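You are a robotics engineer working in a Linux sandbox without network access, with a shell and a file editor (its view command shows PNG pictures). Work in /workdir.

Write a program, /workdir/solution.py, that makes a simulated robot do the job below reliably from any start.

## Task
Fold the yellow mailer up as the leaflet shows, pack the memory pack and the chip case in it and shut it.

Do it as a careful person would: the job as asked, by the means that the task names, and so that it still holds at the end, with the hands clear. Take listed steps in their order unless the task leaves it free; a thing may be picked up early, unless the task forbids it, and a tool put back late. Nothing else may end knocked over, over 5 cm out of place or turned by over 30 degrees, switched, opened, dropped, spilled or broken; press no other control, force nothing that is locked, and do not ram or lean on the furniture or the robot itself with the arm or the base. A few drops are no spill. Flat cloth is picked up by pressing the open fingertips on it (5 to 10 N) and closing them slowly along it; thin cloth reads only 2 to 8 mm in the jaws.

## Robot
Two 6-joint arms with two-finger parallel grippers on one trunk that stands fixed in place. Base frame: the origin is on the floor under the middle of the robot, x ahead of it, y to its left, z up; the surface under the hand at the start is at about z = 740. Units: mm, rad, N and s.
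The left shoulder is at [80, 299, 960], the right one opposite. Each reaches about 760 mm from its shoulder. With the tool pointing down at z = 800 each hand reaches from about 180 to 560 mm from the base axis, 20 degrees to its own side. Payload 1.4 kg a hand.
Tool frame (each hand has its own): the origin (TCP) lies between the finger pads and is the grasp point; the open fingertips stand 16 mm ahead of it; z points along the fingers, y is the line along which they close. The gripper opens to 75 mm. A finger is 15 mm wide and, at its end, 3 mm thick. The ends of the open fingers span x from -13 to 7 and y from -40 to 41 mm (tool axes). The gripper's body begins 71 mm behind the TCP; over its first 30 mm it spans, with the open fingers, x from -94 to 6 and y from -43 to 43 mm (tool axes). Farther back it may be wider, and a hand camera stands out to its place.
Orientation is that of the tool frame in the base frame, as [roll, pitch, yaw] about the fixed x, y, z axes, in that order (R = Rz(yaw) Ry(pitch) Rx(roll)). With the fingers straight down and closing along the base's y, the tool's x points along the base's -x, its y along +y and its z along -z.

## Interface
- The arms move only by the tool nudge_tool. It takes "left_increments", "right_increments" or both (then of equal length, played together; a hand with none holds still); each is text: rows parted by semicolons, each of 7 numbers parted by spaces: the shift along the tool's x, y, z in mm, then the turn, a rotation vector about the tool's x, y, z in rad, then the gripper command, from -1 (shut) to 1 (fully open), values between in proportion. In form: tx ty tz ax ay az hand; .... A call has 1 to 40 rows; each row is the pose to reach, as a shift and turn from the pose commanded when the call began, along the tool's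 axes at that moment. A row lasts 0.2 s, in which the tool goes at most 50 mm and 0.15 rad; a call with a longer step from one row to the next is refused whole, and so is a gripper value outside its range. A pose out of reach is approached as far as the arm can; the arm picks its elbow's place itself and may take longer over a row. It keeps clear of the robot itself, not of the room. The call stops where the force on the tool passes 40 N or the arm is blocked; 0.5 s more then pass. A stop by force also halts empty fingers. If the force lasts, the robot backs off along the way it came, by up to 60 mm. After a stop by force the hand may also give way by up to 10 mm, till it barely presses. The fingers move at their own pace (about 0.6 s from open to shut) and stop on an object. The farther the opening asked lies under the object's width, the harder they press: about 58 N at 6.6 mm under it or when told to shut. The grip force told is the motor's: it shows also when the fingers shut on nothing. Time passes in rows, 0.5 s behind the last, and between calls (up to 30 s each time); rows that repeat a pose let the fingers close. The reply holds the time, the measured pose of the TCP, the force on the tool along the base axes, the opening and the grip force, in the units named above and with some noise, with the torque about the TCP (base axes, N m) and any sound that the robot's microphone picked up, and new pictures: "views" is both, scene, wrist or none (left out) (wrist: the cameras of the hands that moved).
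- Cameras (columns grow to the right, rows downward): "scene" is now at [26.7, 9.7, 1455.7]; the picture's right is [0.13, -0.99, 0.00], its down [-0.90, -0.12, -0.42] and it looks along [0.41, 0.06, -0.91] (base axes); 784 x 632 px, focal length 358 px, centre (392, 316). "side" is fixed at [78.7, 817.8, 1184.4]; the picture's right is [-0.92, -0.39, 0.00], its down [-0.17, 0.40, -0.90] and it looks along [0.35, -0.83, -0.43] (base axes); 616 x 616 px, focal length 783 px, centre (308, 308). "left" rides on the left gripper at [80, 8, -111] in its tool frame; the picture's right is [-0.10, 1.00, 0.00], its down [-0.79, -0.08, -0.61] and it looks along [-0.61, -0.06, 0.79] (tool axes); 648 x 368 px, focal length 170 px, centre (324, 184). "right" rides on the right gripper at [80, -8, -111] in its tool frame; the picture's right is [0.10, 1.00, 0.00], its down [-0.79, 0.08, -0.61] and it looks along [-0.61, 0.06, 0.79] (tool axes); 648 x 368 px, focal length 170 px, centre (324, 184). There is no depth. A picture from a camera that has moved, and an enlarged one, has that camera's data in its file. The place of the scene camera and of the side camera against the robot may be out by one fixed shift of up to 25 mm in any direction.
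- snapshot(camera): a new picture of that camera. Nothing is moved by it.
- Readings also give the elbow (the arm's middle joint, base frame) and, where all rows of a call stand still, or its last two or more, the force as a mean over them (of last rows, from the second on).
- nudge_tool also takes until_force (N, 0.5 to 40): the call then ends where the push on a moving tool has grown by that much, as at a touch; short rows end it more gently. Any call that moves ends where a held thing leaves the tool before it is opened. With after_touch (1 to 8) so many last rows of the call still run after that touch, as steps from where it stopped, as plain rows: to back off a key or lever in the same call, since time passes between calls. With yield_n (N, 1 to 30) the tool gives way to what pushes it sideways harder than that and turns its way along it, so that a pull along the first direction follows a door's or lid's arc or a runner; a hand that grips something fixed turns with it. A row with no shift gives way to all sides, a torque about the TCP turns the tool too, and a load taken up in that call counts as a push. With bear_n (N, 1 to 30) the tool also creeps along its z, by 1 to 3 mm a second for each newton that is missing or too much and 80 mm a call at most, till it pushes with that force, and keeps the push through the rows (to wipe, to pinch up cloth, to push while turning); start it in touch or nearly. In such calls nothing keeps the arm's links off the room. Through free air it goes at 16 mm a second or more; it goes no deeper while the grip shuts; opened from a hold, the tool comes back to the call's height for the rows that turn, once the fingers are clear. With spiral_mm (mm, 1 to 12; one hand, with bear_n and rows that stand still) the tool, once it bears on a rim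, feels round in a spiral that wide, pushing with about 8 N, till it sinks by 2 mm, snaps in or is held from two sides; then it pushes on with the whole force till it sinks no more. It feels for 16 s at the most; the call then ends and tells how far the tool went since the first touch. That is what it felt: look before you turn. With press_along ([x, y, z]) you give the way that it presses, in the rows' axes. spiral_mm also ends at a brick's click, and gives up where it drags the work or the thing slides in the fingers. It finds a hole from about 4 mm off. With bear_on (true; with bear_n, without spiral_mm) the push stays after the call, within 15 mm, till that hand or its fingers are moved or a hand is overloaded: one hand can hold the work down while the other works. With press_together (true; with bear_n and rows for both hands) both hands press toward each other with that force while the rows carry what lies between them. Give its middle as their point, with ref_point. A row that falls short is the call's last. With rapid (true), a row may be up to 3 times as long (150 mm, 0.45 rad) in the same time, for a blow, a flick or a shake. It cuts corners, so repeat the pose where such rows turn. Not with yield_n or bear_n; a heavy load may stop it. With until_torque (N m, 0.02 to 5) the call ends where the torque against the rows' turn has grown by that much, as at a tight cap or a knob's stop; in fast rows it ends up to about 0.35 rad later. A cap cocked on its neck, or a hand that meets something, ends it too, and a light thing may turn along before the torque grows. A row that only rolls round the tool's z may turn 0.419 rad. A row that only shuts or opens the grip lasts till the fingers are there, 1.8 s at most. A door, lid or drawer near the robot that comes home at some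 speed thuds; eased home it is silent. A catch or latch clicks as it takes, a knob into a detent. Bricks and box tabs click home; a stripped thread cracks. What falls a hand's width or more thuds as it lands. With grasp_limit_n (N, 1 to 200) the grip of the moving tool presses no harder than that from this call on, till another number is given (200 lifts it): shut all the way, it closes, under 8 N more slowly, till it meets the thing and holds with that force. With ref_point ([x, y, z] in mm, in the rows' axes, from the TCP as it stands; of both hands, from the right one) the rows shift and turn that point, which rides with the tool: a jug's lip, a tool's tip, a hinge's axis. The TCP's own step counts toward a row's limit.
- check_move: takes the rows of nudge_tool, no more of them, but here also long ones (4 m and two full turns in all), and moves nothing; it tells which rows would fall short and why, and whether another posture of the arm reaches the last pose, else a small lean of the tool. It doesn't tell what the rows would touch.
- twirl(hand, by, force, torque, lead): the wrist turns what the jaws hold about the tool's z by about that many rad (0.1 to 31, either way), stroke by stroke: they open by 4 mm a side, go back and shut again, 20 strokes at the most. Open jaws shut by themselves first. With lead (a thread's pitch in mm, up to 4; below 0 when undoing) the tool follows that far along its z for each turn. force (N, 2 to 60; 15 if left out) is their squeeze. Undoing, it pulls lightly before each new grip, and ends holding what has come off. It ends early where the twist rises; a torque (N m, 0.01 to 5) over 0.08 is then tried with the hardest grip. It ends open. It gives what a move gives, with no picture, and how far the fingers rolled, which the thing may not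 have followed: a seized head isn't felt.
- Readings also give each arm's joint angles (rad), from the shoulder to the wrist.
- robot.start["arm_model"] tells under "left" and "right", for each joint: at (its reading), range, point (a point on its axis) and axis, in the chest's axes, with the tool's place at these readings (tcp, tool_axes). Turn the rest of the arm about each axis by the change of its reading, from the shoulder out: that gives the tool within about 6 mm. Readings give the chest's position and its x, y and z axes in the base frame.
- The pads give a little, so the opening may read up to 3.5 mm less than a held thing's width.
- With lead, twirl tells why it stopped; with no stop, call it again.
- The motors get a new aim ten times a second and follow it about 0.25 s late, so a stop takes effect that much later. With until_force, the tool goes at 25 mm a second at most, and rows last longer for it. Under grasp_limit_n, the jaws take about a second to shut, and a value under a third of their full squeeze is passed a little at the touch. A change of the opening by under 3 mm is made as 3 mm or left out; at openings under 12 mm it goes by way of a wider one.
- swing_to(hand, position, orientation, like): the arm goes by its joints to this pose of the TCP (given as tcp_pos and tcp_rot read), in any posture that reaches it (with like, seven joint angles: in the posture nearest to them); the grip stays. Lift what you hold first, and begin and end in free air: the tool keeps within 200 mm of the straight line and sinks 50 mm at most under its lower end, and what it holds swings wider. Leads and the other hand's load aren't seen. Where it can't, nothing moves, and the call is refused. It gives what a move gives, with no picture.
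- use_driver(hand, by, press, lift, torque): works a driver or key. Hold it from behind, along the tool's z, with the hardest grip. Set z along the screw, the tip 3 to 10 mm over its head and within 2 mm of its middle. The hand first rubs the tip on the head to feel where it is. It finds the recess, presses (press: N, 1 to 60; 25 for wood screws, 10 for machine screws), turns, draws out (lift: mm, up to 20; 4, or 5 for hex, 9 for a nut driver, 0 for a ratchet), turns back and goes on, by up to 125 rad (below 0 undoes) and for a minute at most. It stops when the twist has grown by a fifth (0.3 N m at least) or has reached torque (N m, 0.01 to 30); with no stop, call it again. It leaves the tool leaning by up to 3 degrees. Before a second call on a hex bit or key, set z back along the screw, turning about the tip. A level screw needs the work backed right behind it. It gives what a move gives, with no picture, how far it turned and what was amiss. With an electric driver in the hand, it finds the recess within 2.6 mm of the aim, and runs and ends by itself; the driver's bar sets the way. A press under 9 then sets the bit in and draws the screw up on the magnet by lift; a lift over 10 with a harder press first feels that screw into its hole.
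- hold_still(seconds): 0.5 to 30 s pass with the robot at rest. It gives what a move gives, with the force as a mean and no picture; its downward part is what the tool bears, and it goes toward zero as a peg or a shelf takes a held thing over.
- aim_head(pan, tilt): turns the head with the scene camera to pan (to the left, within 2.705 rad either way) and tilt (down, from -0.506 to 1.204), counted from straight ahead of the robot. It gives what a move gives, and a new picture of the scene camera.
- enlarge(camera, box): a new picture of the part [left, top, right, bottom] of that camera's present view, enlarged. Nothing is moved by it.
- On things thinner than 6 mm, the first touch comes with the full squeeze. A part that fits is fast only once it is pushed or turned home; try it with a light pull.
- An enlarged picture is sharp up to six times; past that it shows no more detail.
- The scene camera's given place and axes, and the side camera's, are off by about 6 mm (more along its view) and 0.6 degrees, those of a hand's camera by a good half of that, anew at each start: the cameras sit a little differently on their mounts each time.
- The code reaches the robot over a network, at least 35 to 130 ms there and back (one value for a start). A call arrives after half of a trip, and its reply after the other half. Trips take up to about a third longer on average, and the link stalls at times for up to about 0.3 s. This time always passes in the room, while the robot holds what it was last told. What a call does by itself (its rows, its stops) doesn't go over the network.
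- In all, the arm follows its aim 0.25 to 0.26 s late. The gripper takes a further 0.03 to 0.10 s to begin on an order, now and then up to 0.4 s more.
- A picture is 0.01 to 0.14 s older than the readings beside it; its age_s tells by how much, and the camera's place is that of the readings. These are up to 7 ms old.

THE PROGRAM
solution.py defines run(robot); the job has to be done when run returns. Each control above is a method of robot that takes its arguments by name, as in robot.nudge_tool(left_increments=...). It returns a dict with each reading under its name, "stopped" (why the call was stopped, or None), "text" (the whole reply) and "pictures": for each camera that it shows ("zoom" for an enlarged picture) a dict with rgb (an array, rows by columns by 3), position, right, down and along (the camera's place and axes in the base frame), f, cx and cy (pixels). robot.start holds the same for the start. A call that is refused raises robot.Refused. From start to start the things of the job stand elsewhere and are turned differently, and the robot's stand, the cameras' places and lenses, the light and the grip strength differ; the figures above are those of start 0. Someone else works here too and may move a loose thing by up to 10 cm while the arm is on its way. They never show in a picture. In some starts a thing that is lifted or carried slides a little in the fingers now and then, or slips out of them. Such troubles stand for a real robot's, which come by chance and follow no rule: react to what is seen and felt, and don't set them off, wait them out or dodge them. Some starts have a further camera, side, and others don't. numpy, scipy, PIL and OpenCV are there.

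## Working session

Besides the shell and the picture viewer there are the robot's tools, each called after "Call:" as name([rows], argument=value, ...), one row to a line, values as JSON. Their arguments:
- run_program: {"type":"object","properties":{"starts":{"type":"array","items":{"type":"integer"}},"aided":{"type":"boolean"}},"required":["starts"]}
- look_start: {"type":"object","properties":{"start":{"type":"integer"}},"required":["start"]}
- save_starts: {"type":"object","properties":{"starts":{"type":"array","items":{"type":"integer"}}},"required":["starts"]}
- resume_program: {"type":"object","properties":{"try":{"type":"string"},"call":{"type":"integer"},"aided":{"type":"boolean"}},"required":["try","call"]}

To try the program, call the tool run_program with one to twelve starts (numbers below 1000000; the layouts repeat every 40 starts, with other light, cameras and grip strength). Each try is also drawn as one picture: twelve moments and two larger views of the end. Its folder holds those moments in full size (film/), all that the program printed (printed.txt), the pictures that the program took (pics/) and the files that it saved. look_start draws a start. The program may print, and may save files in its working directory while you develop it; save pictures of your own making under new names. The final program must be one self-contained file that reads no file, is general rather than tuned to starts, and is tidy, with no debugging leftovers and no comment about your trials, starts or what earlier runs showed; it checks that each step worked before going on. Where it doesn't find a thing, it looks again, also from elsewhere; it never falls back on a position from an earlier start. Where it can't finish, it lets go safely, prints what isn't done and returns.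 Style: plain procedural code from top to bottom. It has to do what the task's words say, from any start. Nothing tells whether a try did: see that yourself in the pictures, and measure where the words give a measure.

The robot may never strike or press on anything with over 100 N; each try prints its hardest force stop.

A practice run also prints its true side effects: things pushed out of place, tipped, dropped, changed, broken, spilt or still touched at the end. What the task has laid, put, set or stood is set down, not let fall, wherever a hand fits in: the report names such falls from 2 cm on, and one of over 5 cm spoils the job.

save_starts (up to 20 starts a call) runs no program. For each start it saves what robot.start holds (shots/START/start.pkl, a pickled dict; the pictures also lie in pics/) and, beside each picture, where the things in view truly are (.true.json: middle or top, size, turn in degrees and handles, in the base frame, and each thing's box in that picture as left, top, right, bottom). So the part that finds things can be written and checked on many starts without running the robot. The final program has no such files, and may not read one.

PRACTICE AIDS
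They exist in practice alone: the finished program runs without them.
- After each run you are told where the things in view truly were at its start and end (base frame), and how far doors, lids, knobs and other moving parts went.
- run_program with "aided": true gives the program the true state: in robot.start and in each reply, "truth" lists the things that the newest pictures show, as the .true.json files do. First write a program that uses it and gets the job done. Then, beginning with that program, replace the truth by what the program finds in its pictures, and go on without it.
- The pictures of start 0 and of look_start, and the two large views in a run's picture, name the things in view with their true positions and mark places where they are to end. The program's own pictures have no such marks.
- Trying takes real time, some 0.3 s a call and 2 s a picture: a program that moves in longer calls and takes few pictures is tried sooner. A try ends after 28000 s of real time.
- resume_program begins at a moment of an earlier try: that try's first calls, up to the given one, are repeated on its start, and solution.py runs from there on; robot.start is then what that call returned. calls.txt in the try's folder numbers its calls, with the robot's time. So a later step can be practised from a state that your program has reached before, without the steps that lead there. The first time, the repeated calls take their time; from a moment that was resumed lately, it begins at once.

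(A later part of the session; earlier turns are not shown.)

```bash
cd /workdir; d=$(ls -td runs/* | head -1); ls $d; cat $d/printed.txt
```

```text
calls.txt
film
film.png
log.pkl
pics
printed.txt
solution.py
/workdir/runs/004_start3 True
left [380. 250. 900.] err [-9.9  2.3  1.7] [ 0.1  1.  -0.3] [-7.5, 2.1, -2.3] [0.134, 0.379, 0.0, 1.689, 1.091, 1.571, 0.129] None clock 3.2 rt 3.2
right [ 380. -250.  900.] err [-8.1 -1.2  1.3] [0.2 1.  0.7] [-8.1, -1.2, -1.6] [0.136, 0.384, 0.0, 1.682, 1.091, 1.566, 0.122] None clock 3.2 rt 3.2
clock: 3.2
left_tcp_pos: [370.1, 252.3, 901.7]
left_tcp_rot: [3.14, -0.017, 3.136]
left_contact_force: [-7.5, 2.1, -2.3]
left_mean force: [-6.85, 1.83, -1.85]
left_moment: [0.0, 0.05, -0.07]
left_finger_gap: 0.0
left_finger_force: 44.9
left_joint angles: [0.134, 0.379, 0.0, 1.689, 1.091, 1.571, 0.129]
left_elbow: [177.0, 284.0, 1205.0]
right_tcp_pos: [371.9, -251.2, 901.3]
right_tcp_rot: [3.138, -0.017, -3.129]
right_contact_force: [-8.1, -1.2, -1.6]
right_mean force: [-7.5, -1.31, -1.45]
right_moment: [0.01, 0.04, 0.11]
right_finger_gap: 0.0
right_finger_force: 45.1
right_joint angles: [0.136, 0.384, 0.0, 1.682, 1.091, 1.566, 0.122]
right_elbow: [177.8, -284.0, 1205.0]
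left joints allow a turn about the tool's z of: [2.269, -1.92]
right joints allow a turn about the tool's z of: [1.92, -2.269]
chest position: [-0.1, -0.1, 960.1]
chest axes: [[1.0, 0.0, 0.0], [0.0, 1.0, 0.0], [0.0, 0.0, 1.0]]
head pan, tilt: [-0.164, 0.852]
left [420.  60. 860.] err [0.8 1.1 3.4] [-0.6 -0.6 -0.6] [-10.6, 6.4, -1.1] [0.532, 0.841, 0.0, 1.096, 1.19, 1.567, 0.522] None clock 5.7 rt 1.4
left [420.  60. 800.] err [ 2.3 -0.6 12.2] [-0.7 -0.8 -0.4] [1.2, 0.3, 2.7] [0.534, 0.897, 0.0, 1.203, 1.025, 1.567, 0.525] None clock 7.2 rt 1.0
left [420.  65. 800.] err [ 1.8 -2.8  9.2] [-0.6 -0.6 -0.2] [2.5, -1.3, 3.4] [0.529, 0.897, 0.0, 1.216, 1.016, 1.567, 0.525] None clock 8.4 rt 0.7
left [420.  70. 800.] err [-1.1 -4.4  4.7] [-0.3 -0.1 -0.1] [3.5, -2.9, 1.7] [0.525, 0.895, 0.0, 1.237, 1.005, 1.567, 0.525] None clock 9.6 rt 1.2
left [420.  65. 800.] err [-1.7 -0.5  4.6] [-0.2  0.  -0.2] [-4.3, 2.6, 1.2] [0.529, 0.897, 0.0, 1.236, 1.007, 1.567, 0.525] None clock 10.7 rt 0.8
left [420.  60. 800.] err [-1.8  3.   5.1] [-0.3 -0.1 -0.3] [-9.9, 5.9, 0.3] [0.532, 0.897, 0.0, 1.232, 1.007, 1.567, 0.525] None clock 11.9 rt 0.6
left [420.  60. 805.] err [-0.3  2.   1.4] [-0.4 -0.3 -0.3] [-7.7, 5.5, -0.7] [0.532, 0.897, 0.0, 1.225, 1.009, 1.567, 0.525] None clock 13.1 rt 0.6
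left [420.  60. 810.] err [-0.8  2.1  0.1] [-0.2  0.  -0.3] [-6.4, 5.0, -0.5] [0.532, 0.899, 0.0, 1.211, 1.03, 1.567, 0.527] None clock 14.2 rt 0.7
left [420.  60. 805.] err [-0.5  2.2  4.9] [-0.3 -0.1 -0.3] [-4.1, 2.8, 0.4] [0.532, 0.899, 0.0, 1.211, 1.028, 1.567, 0.525] None clock 15.4 rt 1.0
left [420.  60. 800.] err [0.2 1.7 9.6] [-0.3 -0.2 -0.3] [-2.9, 1.8, 2.1] [0.532, 0.899, 0.0, 1.211, 1.025, 1.567, 0.527] None clock 16.6 rt 0.6
left [425.  60. 800.] err [-2.2  1.4  5.1] [-0.2 -0.1 -0.2] [-9.4, 5.9, 0.0] [0.531, 0.92, 0.0, 1.192, 1.026, 1.567, 0.525] None clock 17.8 rt 0.7
left [430.  60. 800.] err [-0.9 -1.4  4.9] [-0.6 -0.7 -0.1] [-10.3, 6.3, 0.2] [0.527, 0.935, 0.0, 1.161, 1.03, 1.567, 0.525] None clock 18.9 rt 0.6
left [425.  60. 800.] err [ 3.6 -1.7  5.2] [-0.7 -0.8 -0.2] [1.4, -0.5, 1.3] [0.529, 0.934, 0.0, 1.164, 1.026, 1.567, 0.525] None clock 20.1 rt 0.6
left [420.  60. 800.] err [ 0.3  1.2 -0.5] [ 0.1  0.5 -0.3] [6.3, -3.4, 0.6] [0.532, 0.93, 0.0, 1.197, 1.023, 1.567, 0.527] None clock 21.3 rt 0.9
left [420.  30. 860.] err [ 1.6  1.9 -0.5] [-0.3 -0.1 -0.3] [-7.4, 6.1, -1.7] [0.583, 0.942, 0.0, 0.93, 1.265, 1.567, 0.578] None clock 22.9 rt 1.7
left [450.  30. 860.] err [ 3.5 -1.8  9.6] [-1.4 -1.5  1.1] [-1.9, 1.7, 1.2] [0.639, 1.157, 0.0, 0.475, 1.475, 1.567, -0.389] None clock 25.7 rt 2.4
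left [450.  80. 830.] err [ -5.4   3.9 -13. ] [1.9 2.  0.8] [5.2, -2.8, -2.5] [0.426, 0.679, 0.0, 1.576, 0.691, 1.117, -1.077] None clock 28.1 rt 2.6
left [450.  30. 860.] err [0.5 1.3 6.3] [-1.1 -0.6 -0.6] [-11.1, 7.7, -1.9] [0.513, 0.932, 0.0, 0.922, 1.271, 1.56, 1.199] None clock 33.1 rt 4.1
left [420.   0. 840.] err [ -2.9   0.9 -11.7] [0.5 2.1 0.5] [6.7, -6.9, -0.5] [0.757, 0.66, 0.0, 1.573, 0.55, 1.908, 0.702] None clock 35.7 rt 2.5
left [560.   0. 860.] err [-45.4  -7.2  -4. ] [ -1.5 -18.2   1.7] [-2.8, 1.8, 0.2] [0.597, 1.264, 0.0, 0.311, 1.288, 1.728, 0.604] None clock 36.9 rt 1.6
left [340.   0. 860.] err [-57.8   6.3 -68.8] [  1.6 -12.6  -1. ] [6.7, -6.1, -2.8] [0.831, 0.716, 0.0, 1.637, 0.84, 1.56, 0.817] None clock 39.6 rt 2.5
left [420.  80. 860.] err [-60.1   3.4 -48.5] [  1.6 -11.8   0.9] [6.2, -3.0, -2.2] [0.415, 0.412, 0.0, 2.136, 0.195, 1.204, 0.45] None clock 41.6 rt 2.1
left [420. -60. 860.] err [-60.6   0.3 -36.8] [ -1.4 -13.1   0.9] [-5.3, 9.0, 0.4] [1.023, 0.827, 0.0, 1.325, 0.85, 1.754, -1.068] None clock 46.3 rt 3.8
left [380. 330. 900.] err [-62.9   2.6 -52.8] [  1.  -13.4  -0.8] [5.1, 0.5, -1.0] [-0.112, 0.042, 0.0, 2.323, 0.541, 1.56, -0.124] None clock 50.9 rt 3.1
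right [420. -60. 860.] err [-2.  -1.2  5.7] [ 0.8 -0.4  0.7] [-10.6, -6.9, -1.4] [0.534, 0.827, 0.0, 1.112, 1.189, 1.562, 0.522] None clock 53.3 rt 1.4
right [420. -60. 800.] err [ 1.9  2.5 11.6] [ 0.9 -0.5  0.6] [1.2, 1.2, 2.2] [0.536, 0.904, 0.0, 1.194, 1.03, 1.562, 0.527] None clock 54.8 rt 1.3
right [420. -65. 800.] err [-0.8  3.5  6.4] [0.5 0.  0.3] [4.0, 2.7, 1.7] [0.532, 0.904, 0.0, 1.216, 1.018, 1.562, 0.525] None clock 56.0 rt 0.6
right [420. -70. 800.] err [-1.1  5.   3.9] [ 0.4  0.3 -0. ] [4.4, 3.4, 0.4] [0.525, 0.902, 0.0, 1.229, 1.012, 1.562, 0.525] None clock 57.2 rt 0.6
right [420. -65. 800.] err [-1.8  0.9  3.9] [0.4 0.4 0.1] [-2.2, -1.0, 0.5] [0.527, 0.904, 0.0, 1.227, 1.012, 1.562, 0.525] None clock 58.4 rt 0.7
right [420. -60. 800.] err [-2.7 -2.7  4. ] [0.3 0.4 0.2] [-8.1, -4.4, -0.3] [0.531, 0.904, 0.0, 1.227, 1.012, 1.562, 0.527] None clock 59.5 rt 1.1
right [420. -60. 805.] err [-1.3 -2.   0.3] [0.5 0.1 0.3] [-6.5, -4.8, -0.8] [0.531, 0.904, 0.0, 1.22, 1.016, 1.562, 0.527] None clock 60.7 rt 0.6
right [420. -60. 810.] err [-2.1 -2.4 -2.5] [0.3 0.5 0.3] [-6.2, -4.6, -0.7] [0.531, 0.904, 0.0, 1.211, 1.03, 1.562, 0.527] None clock 61.9 rt 0.9
right [420. -60. 805.] err [-1.7 -2.2  2.3] [0.3 0.4 0.3] [-4.9, -3.5, 0.0] [0.531, 0.904, 0.0, 1.211, 1.028, 1.562, 0.527] None clock 63.0 rt 0.8
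right [420. -60. 800.] err [-1.6 -1.9  7.1] [0.4 0.3 0.3] [-2.7, -2.6, 0.5] [0.532, 0.904, 0.0, 1.213, 1.026, 1.562, 0.527] None clock 64.2 rt 0.9
right [425. -60. 800.] err [-2.8 -0.7  7.8] [ 0.6 -0.1  0.2] [-9.7, -6.4, 0.1] [0.529, 0.911, 0.0, 1.194, 1.028, 1.562, 0.527] None clock 65.4 rt 0.8
right [430. -60. 800.] err [-1.   1.9  6.9] [ 0.9 -0.6 -0. ] [-10.3, -5.5, 0.0] [0.527, 0.932, 0.0, 1.159, 1.033, 1.562, 0.527] None clock 66.5 rt 0.7
right [425. -60. 800.] err [3.4 3.3 6.9] [ 0.9 -0.7  0.2] [2.2, 1.2, 1.8] [0.531, 0.932, 0.0, 1.161, 1.031, 1.562, 0.527] None clock 67.7 rt 0.7
right [420. -60. 800.] err [-0.3 -1.2  0.9] [0.1 0.7 0.3] [5.4, 2.7, 0.2] [0.532, 0.93, 0.0, 1.192, 1.03, 1.562, 0.527] None clock 68.9 rt 0.8
right [420. -30. 860.] err [-0.3 -1.4  0.6] [0.5 0.  0.4] [-8.3, -4.7, -1.0] [0.585, 0.934, 0.0, 0.941, 1.262, 1.564, 0.578] None clock 70.5 rt 1.7
right [450. -30. 860.] err [2.3 0.2 6.9] [ 1.  -0.7 -1.4] [-9.0, -8.6, -1.7] [0.635, 1.178, 0.0, 0.445, 1.497, 1.564, -0.386] None clock 73.3 rt 2.6
right [450. -80. 830.] err [ -3.5  -2.3 -10.5] [-1.5  1.9 -0.6] [8.6, 4.0, -1.4] [0.424, 0.681, 0.0, 1.566, 0.698, 1.11, -1.079] None clock 75.7 rt 2.3
right [450. -30. 860.] err [ 2.6 -1.3  7.2] [ 0.9 -0.6  0.6] [-11.3, -7.2, -1.6] [0.511, 0.942, 0.0, 0.901, 1.283, 1.562, 1.199] None clock 80.7 rt 3.3
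right [420.   0. 840.] err [ -3.3  -1.2 -11.1] [-0.3  2.1 -0.9] [7.2, 6.4, -0.9] [0.757, 0.656, 0.0, 1.576, 0.552, 1.909, 0.71] None clock 83.3 rt 2.2
right [560.   0. 860.] err [-49.9   5.4  -4.1] [  1.3 -17.4  -1.8] [-5.2, -3.8, -0.7] [0.597, 1.223, 0.0, 0.391, 1.264, 1.724, 0.607] None clock 84.6 rt 1.6
right [340.   0. 860.] err [-62.9  -8.1 -69.6] [ -1.9 -12.7   1.1] [4.9, 4.7, -1.4] [0.84, 0.702, 0.0, 1.665, 0.827, 1.566, 0.826] None clock 87.2 rt 2.3
right [420. -80. 860.] err [-61.8  -3.9 -49.8] [ -1.4 -12.3  -1.1] [5.9, 2.6, -2.0] [0.415, 0.407, 0.0, 2.159, 0.169, 1.204, 0.452] None clock 89.2 rt 2.1
right [420.  60. 860.] err [-61.3  -0.4 -39.1] [  1.4 -13.6  -1.2] [-4.3, -8.1, -0.6] [1.026, 0.826, 0.0, 1.339, 0.834, 1.761, -1.061] None clock 93.8 rt 3.5
right [ 380. -330.  900.] err [-63.6  -1.2 -53.3] [ -0.9 -14.1   0.9] [3.8, -0.2, -0.8] [-0.11, 0.03, 0.0, 2.339, 0.527, 1.557, -0.122] None clock 98.4 rt 2.4
```

```bash
cd /workdir; cat > dev/kin.py <<'E'
import numpy as np
from scipy.spatial.transform import Rotation as Rot
J=[0,1,3,4,5,6]
def pose(p,R):
    T=np.eye(4);T[:3,:3]=R;T[:3,3]=p;return T
def read(r,h): return pose(r[h+'_tcp_pos'],Rot.from_euler('xyz',r[h+'_tcp_rot']).as_matrix())
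def mk(start,h):
    m=start['arm_model'][h];C=np.array(start['chest axes']).T;c=np.array(start['chest position'])
    ax=np.array(m['axis'])[J]@C.T; ax/=np.linalg.norm(ax,axis=1)[:,None]
    return dict(at=np.array(m['at'])[J],ax=ax,pt=np.array(m['point'])[J]@C.T+c,T=pose(C@m['tcp']+c,Rot.from_matrix(C@np.array(m['tool_axes']).T).as_matrix()),rng=np.array(m['range'])[J])
def fk(m,q):
    T=np.eye(4);A=[];P=[]
    for i in range(6):
        A.append(T[:3,:3]@m['ax'][i]);P.append(T[:3,:3]@m['pt'][i]+T[:3,3])
        R=Rot.from_rotvec(m['ax'][i]*(q[i]-m['at'][i])).as_matrix()
        T=T@pose(m['pt'][i]-R@m['pt'][i],R)
    T=T@m['T'];A=np.array(A);P=np.array(P)
    return T,np.vstack([np.cross(A,T[:3,3]-P).T,A.T])
def diff(T,M): return np.r_[T[:3,3]-M[:3,3],Rot.from_matrix(T[:3,:3]@M[:3,:3].T).as_rotvec()]
def ik(m,T,q):
    q=np.array(q,float)
    for i in range(30):
        M,Jc=fk(m,q);e=diff(T,M)
        q+=np.linalg.lstsq(Jc,e,rcond=None)[0]
        if abs(e).max()<1e-5:break
    return q
E
cat > /tmp/a.py <<'E'
import sys;sys.path.insert(0,'/workdir/dev')
from kin import *
import pickle
np.set_printoptions(precision=2,suppress=True,linewidth=200)
st=pickle.load(open('shots/3/start.pkl','rb'))
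log=pickle.load(open('runs/004_start3/log.pkl','rb'))
for h,rg in(('left',range(0,20)),('right',range(25,44))):
    m=mk(st,h);X=[];Y=[]
    for i in rg:
        cmd,r=log[i]
        q0=np.array(r[h+'_joint angles'])[J]
        M=read(r,h);q=ik(m,M,q0);qc=ik(m,cmd[h],q)
        Jc=fk(m,q)[1]
        w=np.r_[np.array(r[h+'_mean force'])/1000,r[h+'_moment']]
        tau=Jc.T@w
        print(i,'q-q0',(q-q0)*1000,'qc-q',np.round((qc-q)*1000,1),'tau',tau)
        X.append(qc-q);Y.append(tau)
    X=np.array(X);Y=np.array(Y)
    for j in range(6):
        p=np.polyfit(X[:,j],Y[:,j],1);print(j,p,np.std(np.polyval(p,X[:,j])-Y[:,j]))
E
python3 /tmp/a.py; ls runs/004_start3/pics | grep png | tr '\n' ' '
```

```text
0 q-q0 [-0.09 -0.65  1.04 -0.86 -0.8  -0.63] qc-q [  2.2  23.1 -28.8 -11.3   0.6   7.8] tau [-0.17  1.    2.55  1.65  0.16 -0.15]
1 q-q0 [ 0.21 -0.52  2.13 -1.08 -0.4  -0.33] qc-q [  3.5  17.4 -16.   12.5   4.2  14.1] tau [ 0.21  1.62  3.25  2.51  0.03 -0.3 ]
2 q-q0 [-0.49 -1.2   1.63 -2.38 -0.04  1.93] qc-q [  2.2  26.4   3.8 -11.8   3.8   8.9] tau [-0.18 -1.07 -0.71 -0.04  0.01 -0.07]
3 q-q0 [-0.25 -1.64  2.36 -3.06  0.15  0.2 ] qc-q [ -2.2  15.9  10.6 -11.7   3.7   1.4] tau [-0.08 -1.24 -1.2  -0.45 -0.03 -0.01]
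4 q-q0 [ 0.35 -0.53  3.31 -2.83 -0.04 -1.16] qc-q [ -8.1   6.2   8.5 -10.2   3.8  -6.5] tau [ 0.26 -1.24 -1.74 -1.01 -0.2   0.18]
5 q-q0 [-0.53  0.88 -1.26  0.06  0.69 -0.05] qc-q [-1.9 13.4 -5.8 -5.8  3.1  1.6] tau [ 0.11  0.37  1.16  0.99 -0.   -0.13]
6 q-q0 [-0.44  0.82  0.4   0.23  0.83  1.04] qc-q [  4.2  24.4 -24.    3.6   3.    9.8] tau [ 0.01  1.61  3.41  2.59  0.03 -0.32]
7 q-q0 [-0.3   2.84 -2.32  2.32  0.61  1.17] qc-q [  4.   15.3 -21.8  14.2   3.2   9.6] tau [-0.04  1.57  3.18  2.35  0.11 -0.3 ]
8 q-q0 [ 0.09  0.07 -1.37  0.97  0.7  -0.43] qc-q [  3.6   9.3 -16.8   9.4   3.1   9.2] tau [ 0.09  1.66  2.99  2.11  0.06 -0.3 ]
9 q-q0 [-0.68 -1.74  2.47 -1.79 -0.03  0.8 ] qc-q [  4.4  17.9 -12.6  -0.7   3.8  10. ] tau [-0.01  0.69  1.73  1.42  0.07 -0.23]
10 q-q0 [-0.16  0.48 -0.76  0.5   0.97 -0.68] qc-q [  3.9  22.7  -1.8 -14.6   2.8   9.5] tau [ 0.04  0.19  1.31  1.33 -0.04 -0.15]
11 q-q0 [-1.31 -1.    0.87  0.08  1.7   1.16] qc-q [  0.7  22.3 -20.4   1.6   2.1   4.2] tau [ 0.43  1.41  3.3   2.63 -0.1  -0.25]
12 q-q0 [ 0.57  1.19 -1.24 -0.17  0.67  1.01] qc-q [ -2.5  24.9 -24.7  15.5   3.1  -0.9] tau [ 0.41  1.57  3.53  2.77 -0.09 -0.21]
13 q-q0 [-0.46 -2.38  2.79 -1.35 -0.08 -0.04] qc-q [1.8 9.7 5.7 3.  3.9 5.4] tau [ 0.   -0.44 -0.23  0.01 -0.06 -0.02]
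14 q-q0 [ 0.71  0.58 -0.73 -0.66  1.15  0.17] qc-q [  3.   -8.4  12.1 -11.5   2.6   8.6] tau [-0.32 -1.13 -1.97 -1.33  0.06  0.11]
15 q-q0 [-0.12 -1.02  2.36 -1.59  0.21  0.36] qc-q [ 6.   4.3 -9.6 10.   3.6 10.5] tau [-0.13  1.37  2.32  1.85  0.15 -0.24]
16 q-q0 [-1.12 -1.21  1.97 -2.68  0.25 -1.4 ] qc-q [  3.9  45.5 -46.   36.9   3.5 -15. ] tau [-0.37  0.3   0.98  1.32  0.05  0.15]
17 q-q0 [-0.7   0.73 -0.45  1.35  0.41 -0.02] qc-q [ -4.  -29.3   1.9 -10.6 -20.4 -16.2] tau [-0.32 -0.41 -2.18 -1.67  0.16 -0.17]
18 q-q0 [-1.1  -1.41  3.75 -3.58 -0.39  0.71] qc-q [  6.3  26.2 -24.3  15.9  11.2  16.7] tau [ 0.39  2.15  3.79  3.09  0.08 -0.62]
19 q-q0 [ 0.32  0.2   0.6  -1.28 -0.5  -0.04] qc-q [  3.4 -34.2  18.  -20.9  15.3 -12.5] tau [ 0.12 -0.7  -2.83 -2.11 -0.18  0.31]
0 [-9.43  0.04] 0.22891955031282152
1 [24.99  0.15] 1.0247763942766874
2 [-106.54    0.11] 1.297964204974091
3 [75.88  0.95] 1.180071108035242
4 [-7.22  0.03] 0.09009698916439947
5 [-15.06  -0.08] 0.15338770594411422
25 q-q0 [ 0.18  2.32 -2.46  0.87  0.57  0.63] qc-q [  2.   29.6 -29.   12.2   8.3  13.6] tau [ 0.19  1.52  3.2   2.49 -0.01 -0.32]
26 q-q0 [ 0.39 -0.04 -0.88 -1.1  -0.12 -1.16] qc-q [ -0.2  19.2  13.9 -17.4   9.   10.4] tau [-0.09 -1.   -0.61  0.02 -0.03 -0.06]
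27 q-q0 [ 0.14 -0.28  0.65 -1.11  1.42  1.6 ] qc-q [ -5.1   8.4  11.  -15.1   7.4   0.4] tau [-0.02 -1.14 -1.46 -0.8  -0.09  0.03]
28 q-q0 [ 0.22  1.71 -0.99 -1.12  0.64  0.87] qc-q [ -7.5  -2.2  19.5 -18.3   8.2  -8.1] tau [ 0.25 -1.18 -1.72 -1.03 -0.24  0.2 ]
29 q-q0 [ 0.47  1.18 -1.37  1.51 -0.36  0.92] qc-q [ -0.5   6.9   2.  -11.7   9.2   1.1] tau [ 0.11 -0.29  0.11  0.31 -0.13 -0.08]
30 q-q0 [ 0.81  1.98 -3.28  3.61  1.36  1.25] qc-q [  4.4  17.1 -16.7  -4.2   7.5   8. ] tau [ 0.17  1.09  2.62  2.07 -0.03 -0.29]
31 q-q0 [ 0.41  0.21  0.68 -1.89  0.42 -1.13] qc-q [  4.8  11.8 -21.2  12.    8.4  10.4] tau [ 0.    1.53  2.89  2.09  0.06 -0.28]
32 q-q0 [ 0.52  2.13 -1.76  1.69  0.36 -1.04] qc-q [  4.7   3.1 -17.8   9.3   8.5  10.3] tau [-0.07  1.55  2.54  1.69  0.08 -0.29]
33 q-q0 [ 0.81  2.41 -1.84  1.75  1.37 -0.74] qc-q [ 4.4  9.6 -9.7 -3.7  7.5 10. ] tau [ 0.15  1.1   2.02  1.49 -0.03 -0.23]
34 q-q0 [-0.    0.74 -0.25 -0.89  0.64 -0.55] qc-q [  4.2  18.4  -5.7 -13.7   8.2   9.8] tau [-0.14  0.2   1.07  1.05  0.02 -0.17]
35 q-q0 [ 0.96  0.74  1.53 -0.74  0.7  -0.58] qc-q [  0.9  30.5 -24.5   1.1   8.2   4.4] tau [ 0.23  1.39  3.3   2.63 -0.06 -0.26]
36 q-q0 [ 0.21  1.24 -1.47  0.45  0.92  0.83] qc-q [ -1.7  28.8 -23.9  12.5   7.9  -2.3] tau [ 0.39  1.66  3.55  2.78 -0.11 -0.26]
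37 q-q0 [-0.13  1.55 -4.22  2.03  1.42  0.3 ] qc-q [-0.1  8.7 14.3 -4.7  7.4  3.6] tau [-0.04 -0.8  -0.56 -0.1  -0.06 -0.05]
38 q-q0 [ 0.16 -0.59  1.68 -1.94  1.45 -0.42] qc-q [  4.   -6.3  13.3 -16.6   7.4   9.7] tau [-0.37 -1.14 -2.   -1.39  0.07 -0.01]
39 q-q0 [ 0.27  0.46 -0.46 -0.12 -0.34  0.73] qc-q [  4.   12.1 -19.9  12.6   7.2  10.6] tau [ 0.03  1.46  2.54  2.01  0.08 -0.33]
40 q-q0 [  0.84   7.48 -13.83   7.88   0.42  -0.63] qc-q [  6.4  19.3  -7.    7.8   6.4 -18.3] tau [-0.43  1.67  2.57  2.85 -0.04  0.28]
41 q-q0 [ 0.83  0.38 -2.18  0.53  0.53 -0.5 ] qc-q [ -3.  -30.6  13.6 -17.2 -13.4 -13.1] tau [-0.41 -0.71 -2.79 -2.03  0.23 -0.24]
42 q-q0 [ 0.06  2.45 -4.63  1.16  0.22 -0.21] qc-q [ 7.5 13.7  2.8  0.2  8.6 18. ] tau [ 0.27  1.9   3.59  3.07  0.12 -0.6 ]
43 q-q0 [ 0.36  1.66 -0.41 -2.44 -1.34 -0.01] qc-q [  3.8 -30.7  14.7 -21.2  15.3 -20.1] tau [ 0.1  -0.59 -2.64 -1.99 -0.14  0.33]
0 [-8.29  0.03] 0.22342461939728356
1 [39.47  0.09] 0.9609118245213683
2 [-122.45    0.5 ] 1.0463643368510454
3 [119.79   1.39] 0.8758816050939653
4 [-12.22   0.07] 0.08526759917324354
5 [-16.3   -0.09] 0.14595406164674266
000_left.png 000_right.png 000_scene.png 000_side.png 001_left.png 001_right.png 001_scene.png 019_left.png 019_scene.png 020_left.png 020_scene.png 021_left.png 021_scene.png 022_left.png 022_scene.png 023_left.png 023_scene.png 024_left.png 024_scene.png 025_left.png 025_scene.png 026_left.png 026_scene.png 027_left.png 027_scene.png 046_right.png 046_scene.png 047_right.png 047_scene.png 048_right.png 048_scene.png 049_right.png 049_scene.png 050_right.png 050_scene.png 051_right.png 051_scene.png 052_right.png 052_scene.png 053_right.png 053_scene.png 054_right.png 054_scene.png 
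```

```bash
cd /workdir; cat > dev/mont.py <<'E'
import sys,cv2,numpy as np
# usage: mont.py cols width files...
c=int(sys.argv[1]);w=int(sys.argv[2]);ims=[]
for f in sys.argv[3:]:
    im=cv2.imread(f);im=cv2.resize(im,(w,int(im.shape[0]*w/im.shape[1])),interpolation=cv2.INTER_AREA)
    cv2.putText(im,f.split('/')[-1][:-4],(4,14),0,.5,(0,0,255),1);ims.append(im)
rows=[]
for i in range(0,len(ims),c):
    g=ims[i:i+c];h=max(x.shape[0] for x in g);R=np.zeros((h,w*c,3),'u1')
    for k,x in enumerate(g):R[:x.shape[0],k*w:(k+1)*w]=x
    rows.append(R)
cv2.imwrite('/tmp/m.png',np.vstack(rows))
E
p=runs/004_start3/pics; python3 dev/mont.py 2 648 $p/019_left.png $p/020_left.png $p/021_left.png $p/023_left.png $p/021_scene.png $p/048_scene.png
```

```text
(no output)
```

View /tmp/m.png

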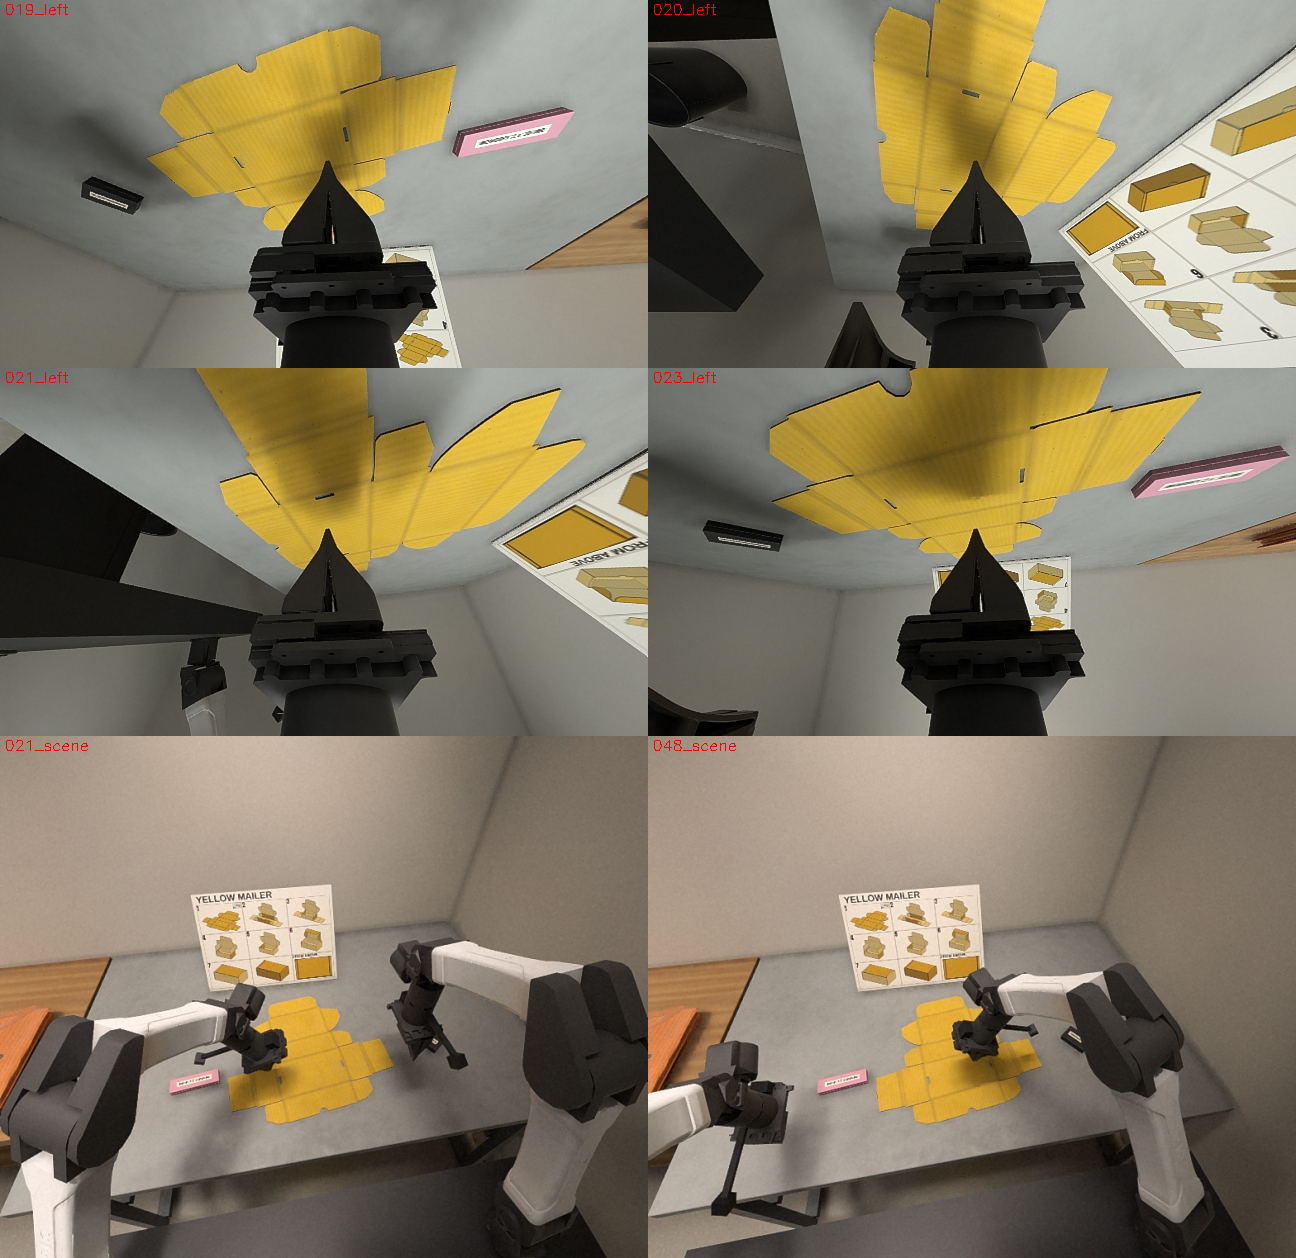

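```bash
cd /workdir; cat > dev/e2.py <<'E'
import sys;sys.path.insert(0,'/workdir/dev')
from kin import *
DOWN=np.diag([-1.,1,-1])
def rz(a): return Rot.from_euler('z',a,degrees=True).as_matrix()
def ry(a): return Rot.from_euler('y',a,degrees=True).as_matrix()
def rx(a): return Rot.from_euler('x',a,degrees=True).as_matrix()
import pickle
def run(robot):
    r=robot.start;log=[]
    cmd={h:read(r,h) for h in('left','right')}
    def go(tg,g=-1,views='none',step=40,hold=2):
        D={h:np.linalg.inv(cmd[h])@T for h,T in tg.items()}
        n=max(int(max(np.linalg.norm(d[:3,3])/step,np.linalg.norm(Rot.from_matrix(d[:3,:3]).as_rotvec())/.12))+1 for d in D.values())
        kw={}
        for h,d in D.items():
            v=np.r_[d[:3,3],Rot.from_matrix(d[:3,:3]).as_rotvec()]
            kw[h+'_increments']=';'.join(' '.join('%.4f'%x for x in v*min(1,(i+1)/n))+' %g'%g for i in range(n+hold))
        r=robot.nudge_tool(views=views,**kw)
        cmd.update(tg)
        return r
    S=robot.start['pictures']['side']
    yaw=np.degrees(np.arctan2(S['along'][1],S['along'][0]))
    print(yaw,S['position'],S['along'])
    el=np.degrees(np.arcsin(-S['along'][2]))
    def shot(r,size=130,back=45):
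        T=read(r,'left');p=T[:3,3]-T[:3,2]*back-T[:3,0]*15-S['position'];z=p@S['along']
        x=p@S['right']/z*S['f']+S['cx'];y=p@S['down']/z*S['f']+S['cy'];s=size*S['f']/z
        z=robot.enlarge(camera='side',box=[int(x-s),int(y-s),int(x+s),int(y+s)])
        log.append((r,z))
    p=S['position']+S['along']*620+[0,0,0]
    print(p)
    R1=rz(yaw+90)@rx(-el)@DOWN   # seen along tool y
    for g in(-1,1):
        r=go({'left':pose(p,R1)},g,hold=5);shot(r);shot(r,55,15)
    R2=rz(yaw+90)@rx(-el)@rz(-90)@DOWN
    for g in(-1,0,1):
        r=go({'left':pose(p,R2)},g,hold=5);shot(r);shot(r,55,15)
    R2=rz(yaw+90)@rx(-el)@rz(60)@DOWN
    for g in(-1,1):
        r=go({'left':pose(p,R2)},g,hold=5);shot(r);shot(r,55,15)
    robot.enlarge(camera='left',box=[224,130,424,244])
    go({'left':pose(p,R2)},-1,hold=5)
    robot.enlarge(camera='left',box=[270,140,378,202])
    pickle.dump(log,open('log.pkl','wb'))
E
cp dev/e2.py solution.py
```

```text
(no output)
```

Call:
run_program(starts=[3])

```text
start 3: the program ran to its end; ended at 23 s after 24 calls; force stops 0; side effects: none; picture: runs/005_start3/film.png
truly, at the start (base frame, mm): yellow mailer middle [456.0, -36.0, 741.0], turned -83.0 degrees; memory pack middle [476.0, 263.0, 748.0], turned 97.0 degrees; yellow mailer inside top [460.0, -35.0, 743.0], turned -83.0 degrees; chip case middle [499.0, -374.0, 748.0], turned 36.0 degrees; yellow mailer left inner wall middle [434.0, 148.0, 741.0], turned to -0.0 degrees (shut 90.0, open 0.0); yellow mailer right inner wall middle [479.0, -220.0, 741.0], turned to -0.0 degrees (shut 90.0, open 0.0)
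truly, at the end (base frame, mm): yellow mailer middle [456.0, -36.0, 741.0], turned -83.0 degrees; memory pack middle [476.0, 263.0, 748.0], turned 97.0 degrees; yellow mailer inside top [460.0, -35.0, 743.0], turned -83.0 degrees; chip case middle [499.0, -374.0, 748.0], turned 36.0 degrees; yellow mailer right inner wall middle [479.0, -220.0, 741.0], turned to -0.0 degrees (shut 90.0, open 0.0)
truly, parts that move: yellow mailer left inner wall turns from 90 (shut) to 0 (open) degrees: -0 at the start, -0 to -0 on the way, -0 at the end; yellow mailer right inner wall turns from 90 (shut) to 0 (open) degrees: -0 at the start, -0 to -0 on the way, -0 at the end
-55.80247362432561 [-124.5 1064.5 1271.2] [ 0.5333 -0.7848 -0.3158]
[ 206.146  577.924 1075.404]
```

```bash
cd /workdir; d=$(ls -td runs/* | head -1); ls $d/pics/*zoom.png | wc -l; python3 dev/mont.py 4 400 $d/pics/*zoom.png
```

```text
16
```

View /tmp/m.png

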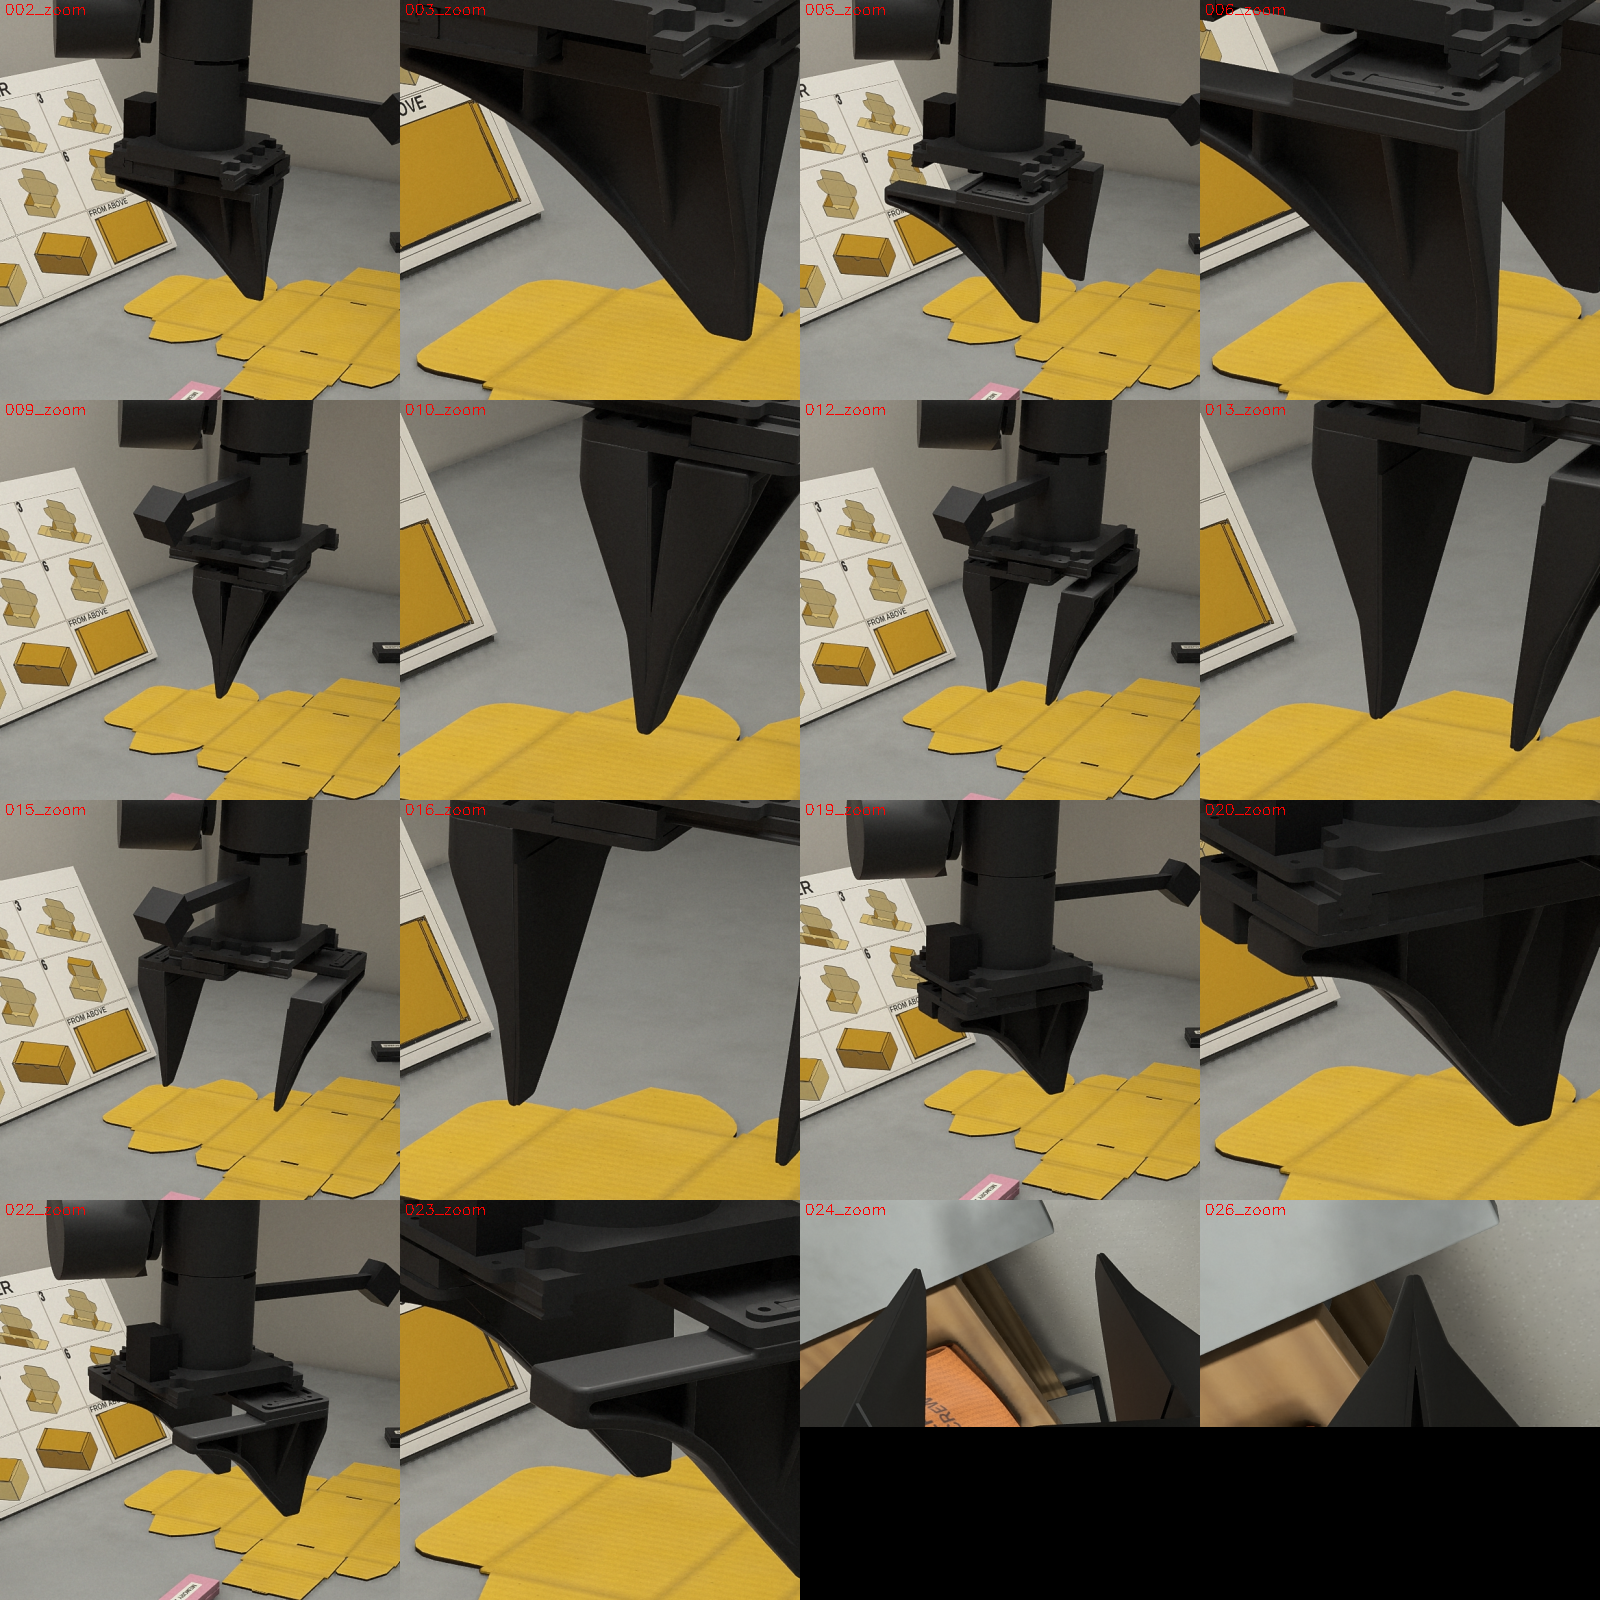

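```bash
cd /workdir; cat > /tmp/a.py <<'E'
import sys;sys.path.insert(0,'/workdir/dev')
from kin import *
import pickle,cv2
log=pickle.load(open('runs/005_start3/log.pkl','rb'))
def rect(i,f,ar,br,S=4):
    r,z=log[i];T=read(r,'left');j=z['pictures']['zoom']
    print('view dir in tool',T[:3,:3].T@(T[:3,3]-j['position'])/np.linalg.norm(T[:3,3]-j['position']),r['left_finger_gap'])
    a,b=np.meshgrid(np.arange(ar[0]*S,ar[1]*S)/S,np.arange(br[0]*S,br[1]*S)/S)
    P=f(a,b)@T[:3,:3].T+T[:3,3]-j['position']
    zz=P@j['along'];x=P@j['right']/zz*j['f']+j['cx'];y=P@j['down']/zz*j['f']+j['cy']
    o=cv2.remap(j['rgb'][...,::-1].copy(),x.astype('f4'),y.astype('f4'),cv2.INTER_CUBIC)
    o=(255*(o/255.)**.55).astype('u1')
    for k in range(ar[0],ar[1],10):
        cv2.line(o,((k-ar[0])*S,0),((k-ar[0])*S,2000),(255,120,0),1) if k%20==0 else 0;cv2.putText(o,str(k),((k-ar[0])*S,12),0,.35,(0,0,255)) if k%20==0 else 0
    for k in range(br[0],br[1],10):
        cv2.line(o,(0,(k-br[0])*S),(2000,(k-br[0])*S),(255,120,0),1) if k%20==0 else 0;cv2.putText(o,str(k),(0,(k-br[0])*S),0,.35,(0,0,255)) if k%20==0 else 0
    return o
A=rect(2,lambda a,b:np.stack([a,a*0+42,b],-1),(-130,70),(-150,50))
B=rect(6,lambda a,b:np.stack([a*0+6,a,b],-1),(-100,80),(-150,50))
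cv2.imwrite('/tmp/m.png',np.hstack([A,B]))
E
python3 /tmp/a.py
```

```text
view dir in tool [-0.3229435  -0.84316354  0.42986363] 74.9
view dir in tool [-0.84687903  0.3161162   0.42762889] 38.0
```

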